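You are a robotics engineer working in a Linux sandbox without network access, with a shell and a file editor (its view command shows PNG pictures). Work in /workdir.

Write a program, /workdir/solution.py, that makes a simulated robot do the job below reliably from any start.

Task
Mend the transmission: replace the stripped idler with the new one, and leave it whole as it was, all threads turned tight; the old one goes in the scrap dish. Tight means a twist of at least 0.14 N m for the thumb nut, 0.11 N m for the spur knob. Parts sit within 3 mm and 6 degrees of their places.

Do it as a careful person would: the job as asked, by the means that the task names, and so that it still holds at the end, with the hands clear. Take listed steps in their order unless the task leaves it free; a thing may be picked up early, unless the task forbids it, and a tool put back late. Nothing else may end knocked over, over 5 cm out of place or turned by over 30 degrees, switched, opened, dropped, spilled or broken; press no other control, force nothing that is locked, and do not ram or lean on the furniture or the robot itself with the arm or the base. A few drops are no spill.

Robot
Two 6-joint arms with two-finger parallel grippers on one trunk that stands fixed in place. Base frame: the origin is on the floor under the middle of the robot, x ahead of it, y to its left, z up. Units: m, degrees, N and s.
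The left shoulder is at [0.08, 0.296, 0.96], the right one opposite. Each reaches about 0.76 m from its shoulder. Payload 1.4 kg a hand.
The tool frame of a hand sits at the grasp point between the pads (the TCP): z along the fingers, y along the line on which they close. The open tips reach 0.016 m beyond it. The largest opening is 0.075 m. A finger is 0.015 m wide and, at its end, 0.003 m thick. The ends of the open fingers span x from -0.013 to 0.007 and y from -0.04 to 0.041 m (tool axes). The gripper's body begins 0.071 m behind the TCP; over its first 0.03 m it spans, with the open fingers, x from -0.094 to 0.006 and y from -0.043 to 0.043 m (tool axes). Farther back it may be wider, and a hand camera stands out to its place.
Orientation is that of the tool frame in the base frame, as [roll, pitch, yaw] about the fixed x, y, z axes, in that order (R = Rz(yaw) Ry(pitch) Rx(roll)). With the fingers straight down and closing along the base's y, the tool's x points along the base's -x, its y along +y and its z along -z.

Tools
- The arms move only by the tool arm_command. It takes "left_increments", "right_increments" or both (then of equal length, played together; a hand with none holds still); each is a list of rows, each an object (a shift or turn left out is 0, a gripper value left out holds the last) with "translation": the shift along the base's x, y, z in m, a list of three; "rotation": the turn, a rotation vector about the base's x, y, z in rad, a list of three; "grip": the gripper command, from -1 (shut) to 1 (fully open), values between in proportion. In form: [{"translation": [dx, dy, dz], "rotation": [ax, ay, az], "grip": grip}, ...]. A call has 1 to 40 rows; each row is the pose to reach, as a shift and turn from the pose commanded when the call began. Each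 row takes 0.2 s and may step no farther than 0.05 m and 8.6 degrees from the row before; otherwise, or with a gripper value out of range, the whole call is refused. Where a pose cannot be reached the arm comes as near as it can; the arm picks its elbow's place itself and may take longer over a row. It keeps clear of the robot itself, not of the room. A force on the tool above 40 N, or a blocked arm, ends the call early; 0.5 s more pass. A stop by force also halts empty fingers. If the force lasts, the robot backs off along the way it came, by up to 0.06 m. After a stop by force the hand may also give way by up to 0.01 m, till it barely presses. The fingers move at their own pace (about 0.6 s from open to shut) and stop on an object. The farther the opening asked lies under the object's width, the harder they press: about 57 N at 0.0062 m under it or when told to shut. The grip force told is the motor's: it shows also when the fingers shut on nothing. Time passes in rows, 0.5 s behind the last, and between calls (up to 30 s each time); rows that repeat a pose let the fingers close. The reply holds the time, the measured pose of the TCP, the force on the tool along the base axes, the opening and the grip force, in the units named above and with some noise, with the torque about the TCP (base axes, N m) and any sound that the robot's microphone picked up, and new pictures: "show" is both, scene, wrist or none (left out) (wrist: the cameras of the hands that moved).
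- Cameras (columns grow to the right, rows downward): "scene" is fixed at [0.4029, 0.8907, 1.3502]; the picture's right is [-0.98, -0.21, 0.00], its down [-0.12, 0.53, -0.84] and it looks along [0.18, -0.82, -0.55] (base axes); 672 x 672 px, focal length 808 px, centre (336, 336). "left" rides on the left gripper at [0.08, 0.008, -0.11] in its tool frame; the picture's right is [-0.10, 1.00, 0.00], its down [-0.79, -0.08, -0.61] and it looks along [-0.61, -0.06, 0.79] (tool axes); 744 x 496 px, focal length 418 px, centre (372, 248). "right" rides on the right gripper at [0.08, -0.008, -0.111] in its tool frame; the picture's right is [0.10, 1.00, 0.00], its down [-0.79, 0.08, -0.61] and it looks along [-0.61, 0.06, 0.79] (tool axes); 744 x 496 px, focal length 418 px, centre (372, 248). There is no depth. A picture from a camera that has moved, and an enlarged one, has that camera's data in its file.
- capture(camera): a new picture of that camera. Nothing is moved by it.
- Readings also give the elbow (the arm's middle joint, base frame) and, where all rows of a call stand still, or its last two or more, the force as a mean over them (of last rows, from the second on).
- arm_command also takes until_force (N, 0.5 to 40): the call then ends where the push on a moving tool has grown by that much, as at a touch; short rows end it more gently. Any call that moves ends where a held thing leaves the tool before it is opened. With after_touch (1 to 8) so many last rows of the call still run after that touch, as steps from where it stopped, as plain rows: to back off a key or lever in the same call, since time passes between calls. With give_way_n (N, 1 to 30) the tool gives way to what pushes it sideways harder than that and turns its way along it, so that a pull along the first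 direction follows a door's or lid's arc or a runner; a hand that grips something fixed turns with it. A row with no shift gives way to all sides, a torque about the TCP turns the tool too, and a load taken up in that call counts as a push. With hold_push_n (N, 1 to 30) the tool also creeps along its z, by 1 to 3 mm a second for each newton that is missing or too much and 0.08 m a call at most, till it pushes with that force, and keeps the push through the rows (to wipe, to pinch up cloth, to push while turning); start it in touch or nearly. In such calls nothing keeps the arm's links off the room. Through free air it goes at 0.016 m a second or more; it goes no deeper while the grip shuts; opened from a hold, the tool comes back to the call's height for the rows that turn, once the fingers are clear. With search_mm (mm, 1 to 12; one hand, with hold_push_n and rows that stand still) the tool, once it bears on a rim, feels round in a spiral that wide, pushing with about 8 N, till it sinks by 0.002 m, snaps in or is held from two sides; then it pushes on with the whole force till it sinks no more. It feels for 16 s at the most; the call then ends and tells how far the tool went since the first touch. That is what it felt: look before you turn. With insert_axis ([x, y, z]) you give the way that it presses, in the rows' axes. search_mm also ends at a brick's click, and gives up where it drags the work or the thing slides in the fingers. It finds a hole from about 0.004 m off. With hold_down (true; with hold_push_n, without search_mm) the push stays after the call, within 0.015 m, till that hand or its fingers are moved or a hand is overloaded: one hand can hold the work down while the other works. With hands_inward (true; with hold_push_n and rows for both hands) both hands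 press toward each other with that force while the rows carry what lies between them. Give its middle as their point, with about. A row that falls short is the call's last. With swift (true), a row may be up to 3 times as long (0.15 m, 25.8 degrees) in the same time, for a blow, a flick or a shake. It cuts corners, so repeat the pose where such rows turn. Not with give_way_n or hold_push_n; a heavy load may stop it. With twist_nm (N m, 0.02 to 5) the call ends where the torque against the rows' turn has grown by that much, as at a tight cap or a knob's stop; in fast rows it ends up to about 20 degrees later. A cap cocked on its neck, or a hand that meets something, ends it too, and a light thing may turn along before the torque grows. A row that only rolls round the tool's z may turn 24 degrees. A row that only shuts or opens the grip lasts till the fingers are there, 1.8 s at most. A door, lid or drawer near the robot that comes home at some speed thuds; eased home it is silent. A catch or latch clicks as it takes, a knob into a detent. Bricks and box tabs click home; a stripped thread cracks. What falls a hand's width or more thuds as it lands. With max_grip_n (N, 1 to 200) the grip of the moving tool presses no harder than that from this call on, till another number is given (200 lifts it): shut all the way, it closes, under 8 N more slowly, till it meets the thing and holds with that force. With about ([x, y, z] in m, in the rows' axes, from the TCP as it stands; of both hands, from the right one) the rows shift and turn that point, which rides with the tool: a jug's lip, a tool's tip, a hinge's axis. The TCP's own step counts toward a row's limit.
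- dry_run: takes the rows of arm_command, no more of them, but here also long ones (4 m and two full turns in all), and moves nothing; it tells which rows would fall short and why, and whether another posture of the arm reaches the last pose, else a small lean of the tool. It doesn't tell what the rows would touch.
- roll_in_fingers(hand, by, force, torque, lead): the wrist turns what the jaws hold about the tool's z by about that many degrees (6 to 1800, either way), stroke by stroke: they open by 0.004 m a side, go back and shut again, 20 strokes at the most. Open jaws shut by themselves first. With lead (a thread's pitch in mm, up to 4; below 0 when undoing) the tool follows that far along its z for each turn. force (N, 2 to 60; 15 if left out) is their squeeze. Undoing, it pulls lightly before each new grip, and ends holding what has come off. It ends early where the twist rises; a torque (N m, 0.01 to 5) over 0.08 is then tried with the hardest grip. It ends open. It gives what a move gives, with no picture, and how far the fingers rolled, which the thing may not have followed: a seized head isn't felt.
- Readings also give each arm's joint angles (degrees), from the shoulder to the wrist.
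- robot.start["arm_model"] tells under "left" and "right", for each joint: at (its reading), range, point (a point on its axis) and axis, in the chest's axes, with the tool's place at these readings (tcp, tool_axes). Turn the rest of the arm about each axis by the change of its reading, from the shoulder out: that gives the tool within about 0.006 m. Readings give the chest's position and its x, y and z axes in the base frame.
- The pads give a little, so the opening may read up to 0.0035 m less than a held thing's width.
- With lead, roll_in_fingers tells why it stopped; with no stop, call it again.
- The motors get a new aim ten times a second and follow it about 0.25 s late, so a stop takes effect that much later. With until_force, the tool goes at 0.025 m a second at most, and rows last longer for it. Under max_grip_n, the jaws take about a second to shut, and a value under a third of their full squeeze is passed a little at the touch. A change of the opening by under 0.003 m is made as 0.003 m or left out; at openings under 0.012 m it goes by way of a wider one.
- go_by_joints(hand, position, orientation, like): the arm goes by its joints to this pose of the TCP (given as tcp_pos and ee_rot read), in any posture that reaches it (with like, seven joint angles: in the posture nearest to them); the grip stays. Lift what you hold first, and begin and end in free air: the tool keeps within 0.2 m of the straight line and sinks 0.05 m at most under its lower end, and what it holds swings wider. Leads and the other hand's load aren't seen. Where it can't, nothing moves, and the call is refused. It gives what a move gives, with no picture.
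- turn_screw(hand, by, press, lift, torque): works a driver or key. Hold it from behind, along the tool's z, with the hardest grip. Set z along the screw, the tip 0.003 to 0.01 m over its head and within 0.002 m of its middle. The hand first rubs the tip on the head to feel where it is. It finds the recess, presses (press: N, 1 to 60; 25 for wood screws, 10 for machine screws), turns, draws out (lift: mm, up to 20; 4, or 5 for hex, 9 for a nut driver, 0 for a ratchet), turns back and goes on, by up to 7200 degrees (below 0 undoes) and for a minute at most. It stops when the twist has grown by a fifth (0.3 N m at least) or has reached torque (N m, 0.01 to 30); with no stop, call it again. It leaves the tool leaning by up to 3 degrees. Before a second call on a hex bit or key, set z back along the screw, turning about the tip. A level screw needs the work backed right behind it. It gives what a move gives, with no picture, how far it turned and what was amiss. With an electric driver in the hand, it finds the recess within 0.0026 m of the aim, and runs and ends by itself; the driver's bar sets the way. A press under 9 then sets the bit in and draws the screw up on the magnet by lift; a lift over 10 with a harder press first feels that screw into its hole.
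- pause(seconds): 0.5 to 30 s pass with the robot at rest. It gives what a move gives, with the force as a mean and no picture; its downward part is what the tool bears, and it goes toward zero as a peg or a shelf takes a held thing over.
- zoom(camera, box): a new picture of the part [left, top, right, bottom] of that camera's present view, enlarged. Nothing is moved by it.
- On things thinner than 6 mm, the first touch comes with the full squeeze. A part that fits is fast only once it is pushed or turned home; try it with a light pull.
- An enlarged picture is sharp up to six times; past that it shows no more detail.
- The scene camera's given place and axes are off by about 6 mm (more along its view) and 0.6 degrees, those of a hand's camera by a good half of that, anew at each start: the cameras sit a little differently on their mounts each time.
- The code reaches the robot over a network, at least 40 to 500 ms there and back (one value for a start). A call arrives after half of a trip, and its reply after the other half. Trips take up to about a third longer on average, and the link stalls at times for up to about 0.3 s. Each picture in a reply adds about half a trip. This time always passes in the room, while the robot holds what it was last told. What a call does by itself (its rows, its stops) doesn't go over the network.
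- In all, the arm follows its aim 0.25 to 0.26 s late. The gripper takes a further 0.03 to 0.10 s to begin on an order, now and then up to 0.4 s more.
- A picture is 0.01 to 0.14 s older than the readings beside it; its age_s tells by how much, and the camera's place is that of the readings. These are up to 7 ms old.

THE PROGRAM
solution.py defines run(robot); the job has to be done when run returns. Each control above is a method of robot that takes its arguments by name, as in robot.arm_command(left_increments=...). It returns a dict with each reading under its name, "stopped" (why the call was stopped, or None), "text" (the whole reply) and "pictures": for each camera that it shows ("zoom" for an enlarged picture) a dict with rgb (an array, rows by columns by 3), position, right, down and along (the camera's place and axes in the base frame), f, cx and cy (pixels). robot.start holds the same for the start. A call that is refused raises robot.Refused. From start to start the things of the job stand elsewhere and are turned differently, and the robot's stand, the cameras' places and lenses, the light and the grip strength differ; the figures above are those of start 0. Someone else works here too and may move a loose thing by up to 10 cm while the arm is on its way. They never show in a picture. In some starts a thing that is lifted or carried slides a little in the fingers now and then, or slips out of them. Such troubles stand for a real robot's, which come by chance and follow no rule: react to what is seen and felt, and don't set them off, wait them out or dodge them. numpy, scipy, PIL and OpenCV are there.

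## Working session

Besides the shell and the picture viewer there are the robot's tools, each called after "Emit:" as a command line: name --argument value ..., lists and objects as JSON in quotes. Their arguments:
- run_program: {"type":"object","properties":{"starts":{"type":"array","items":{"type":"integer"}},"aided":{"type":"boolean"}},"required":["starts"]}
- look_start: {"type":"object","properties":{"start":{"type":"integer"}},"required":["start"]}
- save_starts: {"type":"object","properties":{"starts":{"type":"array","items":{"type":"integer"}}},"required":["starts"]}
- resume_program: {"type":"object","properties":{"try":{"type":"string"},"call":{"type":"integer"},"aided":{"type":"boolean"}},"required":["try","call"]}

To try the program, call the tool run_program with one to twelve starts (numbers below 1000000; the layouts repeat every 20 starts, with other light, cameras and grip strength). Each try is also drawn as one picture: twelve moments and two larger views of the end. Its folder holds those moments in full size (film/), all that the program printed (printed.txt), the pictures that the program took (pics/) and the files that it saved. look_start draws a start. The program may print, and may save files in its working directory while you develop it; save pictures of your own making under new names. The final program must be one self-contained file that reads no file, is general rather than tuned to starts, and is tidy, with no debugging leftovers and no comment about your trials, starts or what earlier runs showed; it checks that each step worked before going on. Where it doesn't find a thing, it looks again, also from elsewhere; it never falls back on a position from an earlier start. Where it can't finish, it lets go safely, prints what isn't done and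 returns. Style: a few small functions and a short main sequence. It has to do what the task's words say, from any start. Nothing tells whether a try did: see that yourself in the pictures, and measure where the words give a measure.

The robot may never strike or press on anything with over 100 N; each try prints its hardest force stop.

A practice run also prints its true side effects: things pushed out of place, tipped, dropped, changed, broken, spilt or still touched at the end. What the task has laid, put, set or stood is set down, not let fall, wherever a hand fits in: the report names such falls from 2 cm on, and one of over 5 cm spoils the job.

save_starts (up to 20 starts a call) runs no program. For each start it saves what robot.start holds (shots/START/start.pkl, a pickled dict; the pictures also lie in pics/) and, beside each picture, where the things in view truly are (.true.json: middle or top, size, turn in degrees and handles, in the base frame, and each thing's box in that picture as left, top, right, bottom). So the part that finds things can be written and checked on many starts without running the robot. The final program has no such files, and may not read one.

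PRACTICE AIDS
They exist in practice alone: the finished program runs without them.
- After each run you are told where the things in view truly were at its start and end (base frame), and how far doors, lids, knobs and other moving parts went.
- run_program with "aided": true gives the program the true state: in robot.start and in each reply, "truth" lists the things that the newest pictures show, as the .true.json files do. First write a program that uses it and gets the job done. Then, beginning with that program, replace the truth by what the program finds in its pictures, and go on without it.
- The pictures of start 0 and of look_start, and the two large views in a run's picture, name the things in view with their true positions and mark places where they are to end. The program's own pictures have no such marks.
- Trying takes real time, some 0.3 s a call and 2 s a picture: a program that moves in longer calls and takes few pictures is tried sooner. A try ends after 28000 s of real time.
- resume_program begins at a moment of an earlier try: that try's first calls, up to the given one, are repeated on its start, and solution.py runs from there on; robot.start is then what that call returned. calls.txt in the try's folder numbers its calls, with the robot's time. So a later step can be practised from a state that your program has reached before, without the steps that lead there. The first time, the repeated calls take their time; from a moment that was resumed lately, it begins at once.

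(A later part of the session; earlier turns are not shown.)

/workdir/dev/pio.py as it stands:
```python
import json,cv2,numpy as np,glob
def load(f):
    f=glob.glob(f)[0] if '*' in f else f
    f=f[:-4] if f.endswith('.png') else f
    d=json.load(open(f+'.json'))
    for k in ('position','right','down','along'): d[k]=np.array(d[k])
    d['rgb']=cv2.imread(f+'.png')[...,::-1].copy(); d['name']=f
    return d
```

```bash
cd /workdir && cat dev/job.py dev/main0.py dev/trace.py dev/dbg.py
```

```text
# ---------------------------------------------------------------- the bench: getting about and finding things

CARRY = 0.105  # the pads' height at which a held part clears the gearbox
LEANS = (20, 25, 15, 30, 10, 35)
CELL = 5 * MM
GRID = np.stack(np.meshgrid(np.arange(-0.3, 0.2, CELL), np.arange(-0.4, 0.4, CELL), [0.], indexing='ij'), -1)[:, :, 0]
STATIONS = [np.array([x, y, TABLE]) for x in (0.44, 0.3, 0.58) for y in (0.15, -0.08, 0.36, -0.3)]  # base frame
SIGHT_LINE = np.array([0, -0.28, 1])  # the camera's ray through the part of its picture that the fingers leave free


class Bench:
    def __init__(self, robot):
        self.left, self.right = self.arms = Arm(robot, 'left'), Arm(robot, 'right')
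        self.active = self.right
        self.parts, self.dish = make_parts(), Thing('scrap dish', DISH, RED, period=180)
        self.bare = np.zeros(GRID.shape[:2], bool)

    def gearbox(self):
        return BASE + [solid for part in self.parts if part.fitted for solid in part.placed()]

    def loose(self, but=None):
        apart = (but, self.left.part, self.right.part)
        return [thing for thing in (*self.parts, self.dish)
                if thing.place is not None and not thing.fitted and thing not in apart]

    def holder(self, part):
        return next((arm for arm in self.arms if arm.part is part), None)


def raised(hand, height=CARRY):
    return shifted(hand, Z * max(0, height - apply(hand, GRASP)[2]))


def travel(arm, target, *first):
    arm.go(raised(arm.aim), *first, raised(target), target)


def rest(arm):
    travel(arm, inv(arm.box) @ hand_at(np.array([0.24, 0.42 if arm.side == 'left' else -0.4, TABLE + 0.2]), 0, 12))


def use(bench, arm):
    """Takes the other arm out of the way. An arm that is new at the work first looks at the gearbox."""
    if bench.active is not arm:
        rest(bench.active)
        bench.active = arm
    if not arm.knows_box and bench.left.knows_box:
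        arm.box, arm.doubt[6:, 6:] = bench.left.box, bench.left.doubt[6:, 6:]
        arm.aim = arm.tool
        for distance in (0.45, 0.4, 0.33):
            view = viewpoint(arm, np.array([0, -0.04, 0]), distance)
            if view is not None:
                travel(arm, view)
                sight(bench, arm, rough=True)
    return arm


def viewpoint(arm, point, distance):
    """A pose from which the arm's camera sees a point of the table, or None."""
    way = point - apply(inv(arm.box), arm.points[0])
    bearing = np.degrees(np.arctan2(way[1], way[0]))
    for lean in (12, 20, 30):
        for yaw in (0.7 * bearing, bearing, 0):
            hand = hand_at(np.zeros(3), yaw, lean)
            hand = shifted(hand, point - apply(hand @ arm.lens, distance * SIGHT_LINE / norm(SIGHT_LINE)))
            if apply(hand, GRASP)[2] >= CARRY and arm.reaches(hand):
                return hand
    return None


def hide(picture, points):
    picture.hide(apply(inv(picture.pose), points))


def sight(bench, arm, rough=False):
    """Takes a picture. Where it shows the gearbox, the arm learns from it where its hand truly is."""
    picture = arm.look()
    if arm.part:
        hide(picture, apply(arm.load, arm.part.corners))
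    if picture.shows(picture.project(apply(inv(picture.pose), BASE[2].corners()))).mean() > 0.2:
        spread, search = ((0.02, 0.06), 0.04) if rough else ((4 * MM, 0.015), 8 * MM)
        seen, share = locate(picture, bench.gearbox(), [np.eye(4)], spread, search)
        if share > 0.6:
            arm.learn(seen)
            picture.pose = arm.tool @ arm.lens
    return picture


def scan(bench, arm):
    """Takes a picture and notes where it shows bare table."""
    picture = sight(bench, arm)
    pixels = picture.project(apply(inv(picture.pose), GRID))
    steep = norm((GRID - picture.pose[:3, 3])[..., :2], axis=-1) < 1.8 * picture.pose[2, 3]
    wood = cv2.medianBlur((picture.colours() == WOOD).astype(np.uint8), 5)
    bench.bare = np.where(picture.shows(pixels) & steep, picture.sample(wood, pixels) > 0, bench.bare)
    return picture


def find_gearbox(bench):
    arm, spur = use(bench, bench.left), bench.parts[1]
    for station in STATIONS:
        view = viewpoint(arm, apply(inv(arm.box), station), 0.36)
        if view is None:
            continue
        travel(arm, view)
        picture = arm.look()
        for point in blobs(picture, spur.colour, spur.seat[2, 3], spur.radius, on_wood=False):
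            guesses = [pose(point) @ spin(yaw) @ pose(-spur.seat[:3, 3] * (1, 1, 0)) for yaw in range(0, 360, 15)]
            seen, share = locate(picture, bench.gearbox(), guesses, (0.01, 0.05), 0.015)
            if share > 0.7:
                level = pose(seen[:3, 3] * (1, 1, 0)) @ spin(spin_of(seen))
                arm.box, arm.aim = arm.box @ level, inv(level) @ arm.aim
                arm.learn(inv(level) @ seen)
                return
    raise Mishap('the gearbox was not found')


def survey(bench):
    """Looks at the gearbox and at the table about it from several sides."""
    arm = use(bench, bench.left)
    for x, y, z, yaw in ((-0.12, 0.2, 0.19, -20), (-0.2, 0.02, 0.19, 0), (-0.05, 0, 0.11, -20), (0, 0.03, 0.11, -70)):
        for lean in (12, 20, 25, 30):
            if arm.reaches(hand_at(np.array([x, y, z]), yaw, lean)):
                travel(arm, hand_at(np.array([x, y, z]), yaw, lean))
                scan(bench, arm)
                break


def spot(bench, picture, thing):
    """Notes where the picture shows a loose thing, and tells whether it does."""
    hide(picture, np.vstack([solid.corners() for solid in BASE[:1]]))
    hide(picture, np.vstack([solid.corners() for solid in bench.gearbox()[2:]]))
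    for other in bench.loose(but=thing):
        if other.colour == thing.colour and other.radius < 0.03:
            hide(picture, apply(other.place, other.corners))
    fits = [locate(picture, thing.solids, thing.spins(pose(point)), (6 * MM, 0.04), 0.6 * thing.radius)
            for point in blobs(picture, thing.colour, 0.7 * thing.height, thing.radius)]
    place, share = max(fits, key=lambda found: found[1], default=(None, 0))
    if share > 0.62:
        top = picture.project(apply(inv(picture.pose) @ place, thing.height * Z))
        thing.place = pose(picture.at_height(top, thing.height) * (1, 1, 0)) @ spin(spin_of(place))
    return share > 0.62


def search(bench, thing):
    """Looks for a loose thing where it was last, then from station to station."""
    last = np.array([-0.05, -0.15, 0]) if thing.place is None else thing.place[:3, 3] * (1, 1, 0)
    stations = [apply(inv(bench.left.box), station) * (1, 1, 0) for station in STATIONS]
    for point in sorted([last, *stations], key=lambda point: norm(point - last)):
        for arm in sorted(bench.arms, key=lambda arm: arm is not bench.active):
            if arm.knows_box or use(bench, arm):
                view = viewpoint(arm, point, 0.33)
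            if view is not None:
                travel(use(bench, arm), view)
                if spot(bench, scan(bench, arm), thing):
                    say('found', thing.name, thing.place[:3, 3] * 1e3, spin_of(thing.place), err(bench, thing))  # dev
                    return
                break
    raise Mishap(f'the {thing.name} was not found')


# ---------------------------------------------------------------- choosing how to hold

def is_clear(bench, arm, hand, part):
    """Whether the open hand and its camera's view of the pads stay clear of all else."""
    outline = np.vstack([finger_edges(part.opening)[::4, :3], BODY, CAMERA, np.linspace(GRASP, arm.lens[:3, 3], 30)[4:]])
    points = apply(hand, outline)
    solids = bench.gearbox() + [solid for thing in bench.loose(but=part) for solid in thing.placed()]
    return not any(solid.covers(points, 5 * MM) for solid in solids)


def stance(bench, arm, lean, part, point, yaws=None):
    """A pose in which the arm can hold the part with its foot on this point, or None."""
    way = point - apply(inv(bench.left.box), arm.points[0])
    bearing = np.degrees(np.arctan2(way[1], way[0]))
    for yaw in sorted(yaws or range(-120, 121, 15), key=lambda yaw: abs(yaw - 0.7 * bearing)):
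        hand = hand_at(point + part.grasp, yaw, lean)
        if abs(yaw - bearing) < 115 and is_clear(bench, arm, hand, part) and arm.reaches(hand, raised(hand)):
            return hand
    return None


def grip_yaws(part):
    """The yaws from which a loose part can be gripped; None if any will do."""
    if part.period == 360:
        return [(spin_of(part.place) + side + 180) % 360 - 180 for side in (-90, 90)]
    return None


def seat_yaws(arm, lean, part):
    hands = [hand_at(apply(part.seat, part.grasp), yaw, lean) for yaw in part.yaws]
    return [yaw for yaw, hand in zip(part.yaws, hands) if arm.reaches(hand, raised(hand))]


def fitters(bench, part):
    """The ways (arm, lean) to work on the part at its seat, the best first."""
    counts = {lean: len(seat_yaws(bench.left, lean, part)) for lean in LEANS}
    leans = [lean for lean in LEANS if counts[lean] >= (5 if part.threaded else 1)]
    if part.threaded:
        leans.sort(key=lambda lean: -min(counts[lean], 8))
    return [(bench.left, lean) for lean in leans]


def parking(bench, arm, part, takers):
    """A pose in which to set the held part on bare table, where one of the takers can reach it."""
    room = cv2.distanceTransform(np.pad(bench.bare, 1).astype(np.uint8), cv2.DIST_L2, 5)[1:-1, 1:-1] * CELL
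    for thing in bench.loose():
        room = np.minimum(room, norm(GRID - thing.place[:3, 3], axis=-1) - thing.radius)
    points = GRID[::3, ::3][room[::3, ::3] > part.radius + 25 * MM]
    for point in sorted(points, key=lambda point: norm(point - (-0.1, 0.05, 0))):
        hand = stance(bench, arm, arm.lean, part, point)
        if hand is not None and any(stance(bench, *taker, part, point) is not None for taker in takers[:4]):
            return pose(point), spin_of(hand)
    raise Mishap(f'no room was found for the {part.name}')


# ---------------------------------------------------------------- picking up and setting down

SHUT = 0.


def inspect(arm, part, guess, spread, search, ground=WOOD):
    """The pose of a part near the fingers, from an enlarged picture, or None."""
    picture = arm.look(apply(guess, 0.7 * part.height * Z), part.radius + search + 4 * MM)
    place, share = locate(picture, part.solids, part.spins(guess) if part.period == 60 else [guess], spread, search, ground)
    return place if share > 0.45 else None


def grip(arm, part, place):
    """Shuts the fingers on a part that stands at this place."""
    arm.go(SHUT, max_grip_n=50)
    say('grip', part.name, arm=arm)  # dev
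    if abs(arm.width - part.width) > 2.5 * MM:
        raise Mishap(f'the fingers missed the {part.name}')
    held = inv(arm.tool) @ place
    arm.part, arm.held = part, shifted(held, -Y * apply(held, part.grasp)[1])


def check_grip(arm):
    """Looks how the part now sits in the fingers."""
    place = inspect(arm, arm.part, arm.load, (2 * MM, 0.05), 3 * MM, GREY)
    if place is None:
        raise Mishap(f'the {arm.part.name} does not sit well in the fingers')
    say('in hand', arm.part.name, gap(arm.load, place) * [1e3, 1e3, 1e3, 57.3, 57.3, 57.3], err(arm, arm.part, place))  # dev
    arm.held = inv(arm.tool) @ place


def release(arm):
    part, arm.part = arm.part, None
    arm.go(part.opening)
    arm.go(shifted(arm.aim, 0.03 * Z))


def carrying(arm, place, yaw, period=0):
    """The tool's pose, at about this yaw, that has the held part at a place, but for a turn by its period."""
    angle = yaw - spin_of(place @ inv(arm.held))
    angle = (angle + 180) % 360 - 180
    return place @ spin(round(angle / period) * period if period else angle) @ inv(arm.held)


def pick(bench, arm, lean, part):
    hand = stance(bench, use(bench, arm), lean, part, part.place[:3, 3], grip_yaws(part))
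    if hand is None:
        raise Mishap(f'the {part.name} cannot be gripped')
    arm.lean = lean
    travel(arm, shifted(hand, 0.03 * Z), part.opening)
    place = inspect(arm, part, part.place, (4 * MM, 0.02), 8 * MM)
    if place is None:
        return search(bench, part)
    say('seen', part.name, gap(part.place, place) * [1e3, 1e3, 1e3, 57.3, 57.3, 57.3], err(arm, part, place))  # dev
    yaw = spin_of(hand) + ((spin_of(place) - spin_of(part.place) + 180) % 360 - 180 if part.period == 360 else 0)
    place = pose(place[:3, 3]) @ spin(spin_of(place))
    hand = hand_at(apply(place, part.grasp), yaw, lean)
    arm.go(shifted(hand, 0.012 * Z))
    arm.settle(shifted(hand, 0.012 * Z), 1.5 * MM)
    arm.go(shifted(arm.aim, -0.012 * Z))
    arm.settle(hand)
    grip(arm, part, place)
    arm.go(shifted(arm.aim, 0.03 * Z))


def set_down(arm, place, yaw):
    """Sets the held part on the surface under this place and lets go."""
    part = arm.part
    travel(arm, shifted(carrying(arm, place, yaw), 0.025 * Z))
    check_grip(arm)
    hand = carrying(arm, place, yaw)
    arm.go(shifted(hand, 4 * MM * Z))
    arm.settle(shifted(hand, 4 * MM * Z), 1.5 * MM)
    arm.go(shifted(arm.aim, -0.01 * Z), speed=0.1)
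    say('down', part.name, arm.load[:3, 3] * 1e3, arm=arm)  # dev
    part.place = pose(np.r_[arm.load[:2, 3], place[2, 3]]) @ spin(spin_of(arm.load))
    release(arm)


def park(bench, part, takers):
    arm = use(bench, bench.holder(part))
    set_down(arm, *parking(bench, arm, part, takers))


# ---------------------------------------------------------------- taking off

PITCH = 1 * MM


def arc(point, start, end, lean):
    return [hand_at(point, yaw, lean) for yaw in np.linspace(start, end, int(abs(end - start) / 8) + 2)[1:]]


def comes_off(arm):
    """Pulls on the gripped part, and tells whether it follows. If not, the pull is taken back."""
    aim, height = arm.aim, arm.tool[2, 3]
    for pull, rise in ((0.014, 0.0035), (0.026, 0.012)):
        arm.go(shifted(aim, pull * Z))
        say('pull', (arm.tool[2, 3] - height) * 1e3, arm=arm)  # dev
        if arm.tool[2, 3] - height < rise:
            arm.aim = aim
            return False
    return True


def swing_back(arm, part, point, start, end):
    """Opens the fingers, turns them back about the part and centres them on it again."""
    arm.go(arm.aim, arm.aim, part.opening, *arc(point, start, end, arm.lean))
    arm.settle(hand_at(point, end, arm.lean), 1.5 * MM, tries=3)


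def unscrew(arm, part, first, last):
    for _ in range(int(12 * 360 / (last - first))):
        point = apply(part.place, part.grasp)
        arm.go(*arc(point, first, last, arm.lean))
        part.place = shifted(part.place, Z * PITCH * (last - first) / 360)
        if comes_off(arm):
            return
        arm.part = None
        swing_back(arm, part, apply(part.place, part.grasp), last, first)
        grip(arm, part, part.place)
    raise Mishap(f'the {part.name} does not come off')


def take_off(bench, part):
    arm, arm.lean = fitters(bench, part)[0]
    yaws = seat_yaws(use(bench, arm), arm.lean, part)
    hand = hand_at(apply(part.place, part.grasp), yaws[0], arm.lean)
    say('take off', part.name, arm.lean, yaws)  # dev
    travel(arm, shifted(hand, 0.025 * Z), part.opening)
    sight(bench, arm)
    arm.go(shifted(hand, 0.012 * Z))
    arm.settle(shifted(hand, 0.012 * Z), 1.5 * MM)
    arm.go(shifted(arm.aim, -0.012 * Z))
    sight(bench, arm)
    inspect(arm, part, part.place, (2 * MM, 0.02), 2 * MM, GREY)  # dev
    arm.settle(hand)
    grip(arm, part, part.place)
    if part.threaded:
        unscrew(arm, part, yaws[0], yaws[-1])
    part.fitted = False
    arm.go(raised(arm.aim), speed=0.15)


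def fetch(bench, part, takers):
    """Gets the part into the hand of one of the takers (arm, lean), by way of the table if need be."""
    anyone = [(arm, lean) for arm in bench.arms for lean in LEANS]
    for _ in range(6):
        arm = bench.holder(part)
        if arm and (arm, arm.lean) in takers:
            checkpoint(bench, 'holding ' + part.name)  # dev
            return use(bench, arm)
        if arm:
            park(bench, part, takers)
        elif part.fitted:
            take_off(bench, part)
        else:
            point, yaws = part.place[:3, 3], grip_yaws(part)
            able = (taker for taker in takers + anyone if stance(bench, *taker, part, point, yaws) is not None)
            pick(bench, *next(able, anyone[0]), part)
    raise Mishap(f'the {part.name} could not be picked up')


def lay_aside(bench, part):
    takers = fitters(bench, part)
    fetch(bench, part, takers)
    park(bench, part, takers)


def scrap(bench, part):
    dish, bench.dish.fitted = bench.dish, False
    search(bench, dish)
    floor = dish.place[:3, 3] + 4 * MM * Z

    def reach(arm, lean):
        hands = (hand_at(floor + part.grasp, yaw, lean) for yaw in sorted(range(-90, 91, 15), key=abs))
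        return next((hand for hand in hands if arm.reaches(hand, raised(hand))), None)
    arm = fetch(bench, part, [(arm, lean) for lean in LEANS for arm in bench.arms if reach(arm, lean) is not None])
    set_down(arm, pose(floor), spin_of(reach(arm, arm.lean)))


def hold(bench, part):
    fetch(bench, part, fitters(bench, part))


def plan(bench):
    knob, spur, near, far, cover, old, new = bench.parts
    return [(find_gearbox,), (survey,), (search, new), (search, bench.dish),
            *((lay_aside, part) for part in (knob, spur, near, far, cover)), (scrap, old), (hold, new)]


def run(robot):
    bench = Bench(robot)
    for k, (step, *things) in enumerate(plan(bench)):
        if skip(bench, k): continue  # dev
        step(bench, *things)


# ---- development aids
import pickle, base64, zlib, time
np.set_printoptions(precision=1,suppress=True,linewidth=200)
TR=[]; NCALL=[0]; STEP=[0]; SPY=[None]; RESUME=None
def trace(kind,**k):
    p=k.pop('picture'); k['png']=cv2.imencode('.png',p.rgb[...,::-1])[1]; k['free']=cv2.imencode('.png',p.free)[1]; k['cam']=(p.f,p.centre,p.pose)
    k['solids']=[dict(s.__dict__) for s in k['solids']]
    k['kind']=kind;k['call']=NCALL[0];k['step']=STEP[0];TR.append(k)
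    g=min(k['guesses'],key=lambda g:norm(turn_of(p.pose@k['view']@inv(g)))); c=k['pivot']
    print(f"[{NCALL[0]}] #{len(TR)-1} n{len(k['solids'])} f{p.f:.0f} share {k['share']:.2f} d",(apply(p.pose@k['view'],c)-apply(g,c))*1e3,np.degrees(turn_of(p.pose@k['view']@inv(g))))
class Spy:
    def __init__(s,r): s.r=r; s.start=r.start; s.Refused=r.Refused; s.log=[]; s.truth={}; s.marks=[]; s.see(r.start)
    def see(s,o):
        if o.get('truth'): s.last=o['truth']
        for t in o.get('truth') or []:
            if 'cover' in t['name'] and 'origin' not in s.truth: s.truth['origin']=np.array([*t['centre'][:2],0.74])
    def __getattr__(s,n):
        f=getattr(s.r,n)
        def g(**k):
            o=f(**k); NCALL[0]+=1; s.see(o)
            s.log.append((NCALL[0],n,k,{a:b for a,b in o.items() if a not in('pictures',)}))
            if o.get('stopped'): print(f'[{NCALL[0]}] STOPPED',o['stopped'])
            for l in o['text'].split('\n'):
                if n not in ('zoom','capture') and not l.startswith(('t:','left','right','chest')): print(f'[{NCALL[0]}] text:',l[:300])
            return o
        return g
def say(*a,arm=None):
    a=[round(float(x),1) if isinstance(x,(float,np.floating)) else x for x in a]
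    if arm is not None:
        r=arm.reply; c=gap(arm.aim,arm.tool); s=arm.side
        a+=[f'| {s[0]} t{r["t"]:.0f} pads',apply(arm.tool,GRASP)*1e3,'lag',c[:3]*1e3,f'{np.degrees(c[5]):.1f} F',np.array(r[s+'_wrist_force']),f'Tz {arm.twist:.2f} w {arm.width*1e3:.1f} sq {r[s+"_grasp_force"]}']
    print(f'[{NCALL[0]}]',*a)
def err(_,thing,place=None):
    s=SPY[0]; place=thing.place if place is None else place
    if 'origin' not in s.truth: return ''
    key={'new idler':'idler','cover':'transmission cover'}.get(thing.name,'thumb nut' if 'nut' in thing.name else thing.name)
    c=apply(place,thing.height/2*Z)
    ts=sorted([t for t in s.last if t['name']==key],key=lambda t:norm(t['centre']-s.truth['origin']-c))
    if not ts: return 'no truth'
    return f"err {(c-(ts[0]['centre']-s.truth['origin']))*1e3} yaw {ts[0]['yaw']} tilt {ts[0]['tilt']}"
def truths(*names):
    s=SPY[0]
    if 'origin' in s.truth: print('   truth',*[f"{t['name']} {(t['centre']-s.truth['origin'])*1e3} {t['yaw']} {t['tilt']};" for t in s.last if 'centre' in t and any(n in t['name'] for n in names)])
def checkpoint(bench,name):
    s=SPY[0]; things=[*bench.parts,bench.dish]
    arms=[{**{k:v for k,v in vars(a).items() if k not in('robot','part','reply')},'part':a.part and things.index(a.part),'reply':{k:v for k,v in a.reply.items() if k not in('pictures','arm_model')}} for a in bench.arms]
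    state=dict(arms=arms,things=[{k:v for k,v in vars(t).items() if k in('fitted','place','seat')} for t in things],bare=bench.bare,active=bench.arms.index(bench.active),step=STEP[0],call=NCALL[0],truth=s.truth)
    s.marks.append((name,NCALL[0],STEP[0],pickle.dumps(state))); print(f'[{NCALL[0]}] == {name}')
def skip(bench,k):
    if RESUME and k<RESUME['step']: return True
    STEP[0]=k; checkpoint(bench,f'step {k}'); return False
_run,_Bench=run,Bench
def Bench(robot):
    if not RESUME: return _Bench(robot)
    b=_Bench.__new__(_Bench); b.parts,b.dish=make_parts(),Thing('scrap dish',DISH,RED,period=180); things=[*b.parts,b.dish]
    for t,d in zip(things,RESUME['things']): vars(t).update(d)
    b.arms=[]
    for d in RESUME['arms']:
        a=Arm.__new__(Arm); vars(a).update(d); a.robot=robot; a.part=None if d['part'] is None else things[d['part']]; b.arms.append(a)
    b.left,b.right=b.arms; b.bare=RESUME['bare']; b.active=b.arms[RESUME['active']]; NCALL[0]=RESUME['call']; robot.truth=RESUME['truth']; robot.last=[]
    return b
def run(robot):
    s=SPY[0]=Spy(robot)
    try: _run(s)
    finally: pickle.dump((TR,s.log,s.marks),open('trace.pkl','wb'))
import sys,pickle,types,json,glob
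sys.path.insert(0,'/workdir'); sys.path.insert(0,'/workdir/dev')
from mont import mont
from pio import load
def trace(*a,**k): pass
for _f in ('vis','things','arm','job'):
    try: exec(open(f'/workdir/dev/{_f}.py').read())
    except FileNotFoundError: pass
np.set_printoptions(precision=2,suppress=True,linewidth=200)
def pic_of(t):
    rgb=cv2.imdecode(t['png'],1)[...,::-1].copy(); f,c,P=t['cam']
    p=Picture(dict(rgb=rgb,f=f,cx=c[0]+.5,cy=c[1]+.5,right=P[:3,0],down=P[:3,1],along=P[:3,2],position=P[:3,3]))
    p.free=cv2.imdecode(t['free'],0); return p
def solids_of(t):
    out=[]
    for d in t['solids']: s=Prism.__new__(Prism); s.__dict__.update(d); out.append(s)
    return out
def overlay(pic,view,solids,ground=WOOD,k=1,crop=None,text=''):
    im=cv2.resize(pic.rgb[...,::-1],None,fx=k,fy=k,interpolation=cv2.INTER_CUBIC)
    im=(255*(im/255.)**0.7).astype(np.uint8)
    m=cv2.resize(pic.free,None,fx=k,fy=k)==0; im[m]=im[m]*0.7
    e=seen_edges(pic,view,solids,ground)
    if len(e):
        at,n,off,w=match(pic,view,e,3)
        for a,o,ww in zip(at,off,w):
            cv2.circle(im,tuple(np.round(((a+.5)*k-.5)*16).astype(int)),16,(0,255,0) if ww>.3 and abs(o)<1.5 else (255,0,255),-1,cv2.LINE_AA,4)
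    if crop is not None: im=im[crop[1]*k:crop[3]*k,crop[0]*k:crop[2]*k].copy()
    cv2.putText(im,text,(5,22),0,.7,(0,255,255),2)
    return im
def traces(run): return pickle.load(open(glob.glob(f'/workdir/runs/{run}*/trace.pkl')[0],'rb'))
if __name__=='__main__':
    TR=traces(sys.argv[1])[0]
    ids=[int(a) for a in sys.argv[2:]]
    mont([overlay(pic_of(TR[i]),TR[i]['view'],solids_of(TR[i]),TR[i]['ground'],text=f"#{i} {TR[i]['share']:.2f}") for i in ids],'/tmp/m1.png',min(3,len(ids)) if len(ids)!=4 else 2,744 if len(ids)<=4 else 620)
```

Emit:
run_program --starts '[2]' --aided true

```text
start 2: the program crashed; ended at 725 s after 436 calls; force stops 0; side effects: worn idler is still touched; picture: runs/010_start2/film.png
truly, at the start (base frame, m): idler middle [0.333, -0.038, 0.749], turned -23.0 degrees; transmission cover middle [0.51, 0.102, 0.775], turned -90.0 degrees; spur gear middle [0.51, 0.132, 0.796], turned -90.0 degrees; thumb nut middle [0.51, 0.172, 0.793], turned -90.0 degrees; thumb nut middle [0.51, 0.032, 0.793], turned -90.0 degrees; spur knob middle [0.51, 0.132, 0.81], turned -90.0 degrees; gear scrap top [0.525, -0.21, 0.744], turned -91.0 degrees; scrap dish middle [0.525, -0.21, 0.752], turned -91.0 degrees
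truly, at the end (base frame, m): top gear middle [0.51, 0.132, 0.78], turned -90.0 degrees; output gear middle [0.51, 0.073, 0.771], turned -90.0 degrees; idler middle [0.333, -0.038, 0.749], turned -23.0 degrees; transmission cover middle [0.483, 0.314, 0.75], turned 0.0 degrees; spur gear middle [0.412, 0.095, 0.747], turned -45.0 degrees; thumb nut middle [0.393, 0.197, 0.747], turned -150.0 degrees; thumb nut middle [0.361, 0.135, 0.747], turned -120.0 degrees; spur knob middle [0.404, 0.152, 0.747], turned -146.0 degrees; stripped idler middle [0.51, 0.109, 0.772], turned -89.0 degrees; gear scrap top [0.525, -0.21, 0.744], turned -91.0 degrees; leaflet middle [0.761, 0.156, 0.873], turned -94.0 degrees; scrap dish middle [0.525, -0.21, 0.752], turned -91.0 degrees
 w 18.3 sq 50.4
[390] == holding far thumb nut
[392] #29 n3 f2281 share 0.97 d [-1.   0.2 -0.1] [-0.5 -1.  -0.1]
[392] in hand far thumb nut [-0.8  0.1 -0.1 -0.5 -1.  -0.1] err [0.9 2.1 0.5] yaw -119.0 tilt 1
[396] down far thumb nut [-149.2   34.5    0.7] | l t684 pads [-148.5   34.4   10.4] lag [4.7 0.  6.8] 0.1 F [-1.   1.3  6.3] Tz 0.01 w 18.3 sq 50.6
[398] == step 8
[398] take off cover 20 [-90]
[400] #30 n22 f418 share 0.95 d [ 1.   1.7 -1.2] [-0.2  0.7  0.2]
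[406] #31 n22 f418 share 0.92 d [-0.3 -1.6  1.3] [ 0.1  0.2 -0.2]
[407] #32 n2 f440 share 0.85 d [ 1.8 -0.7  2.1] [ 0.1 -0.6  0. ]
[411] grip cover | l t697 pads [-0.6  0.2 38.1] lag [ 3.9 -0.3  3.2] 0.3 F [-3.   1.4  0.1] Tz 0.01 w 54.5 sq 51.1
[412] == holding cover
[414] #33 n2 f430 share 0.99 d [-0.6  0.  -0.3] [ 0.4  0.5 -0.2]
[414] in hand cover [-0.8  0.1 -0.3  0.4  0.5 -0.2] err [-0.   4.8 -0.4] yaw -1.0 tilt 1
[416] down cover [-27.2 213.9   0.5] | l t706 pads [-26.7 213.8  13.9] lag [ 2.8 -1.2  6.5] -0.3 F [ 1.6 -0.2  3.2] Tz -0.04 w 54.5 sq 51.3
[418] == step 9
[420] #34 n1 f418 share 0.75 d [  8.3 -11.3  -0.1] [ 0.6  1.9 -0.2]
[420] found scrap dish [  18.8 -316.9    0. ] -0.2 err [ 3.8 -4.9  0.5] yaw -91.0 tilt 0
[420] take off stripped idler 20 [-90, -80]
[422] #35 n20 f418 share 0.96 d [-0.2  1.  -1. ] [ 0.2 -0.2 -0.1]
[428] #36 n20 f418 share 0.96 d [-0.2  0.9 -0.2] [ 0.1 -0.2  0.1]
[429] #37 n5 f1922 share 0.42 d [-1.  -0.1  0.7] [-0.2  0.  -0. ]
[436] grip stripped idler | l t725 pads [-0.5  8.3 37.6] lag [ 3.6  1.  -3.7] -0.1 F [ 0.7 -0.5  0. ] Tz -0.01 w 25.9 sq 50.8
Traceback (most recent call last):
  File "solution.py", line 1001, in run
    try: _run(s)
         ~~~~^^^
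  File "solution.py", line 935, in run
    step(bench, *things)
    ~~~~^^^^^^^^^^^^^^^^
  File "solution.py", line 917, in scrap
    arm = fetch(bench, part, [(arm, lean) for lean in LEANS for arm in bench.arms if reach(arm, lean) is not None])
  File "solution.py", line 895, in fetch
    take_off(bench, part)
    ~~~~~~~~^^^^^^^^^^^^^
  File "solution.py", line 877, in take_off
    grip(arm, part, part.place)
    ~~~~^^^^^^^^^^^^^^^^^^^^^^^
  File "solution.py", line 757, in grip
    raise Mishap(f'the fingers missed the {part.name}')
<run_path>.Mishap: the fingers missed the stripped idler
```

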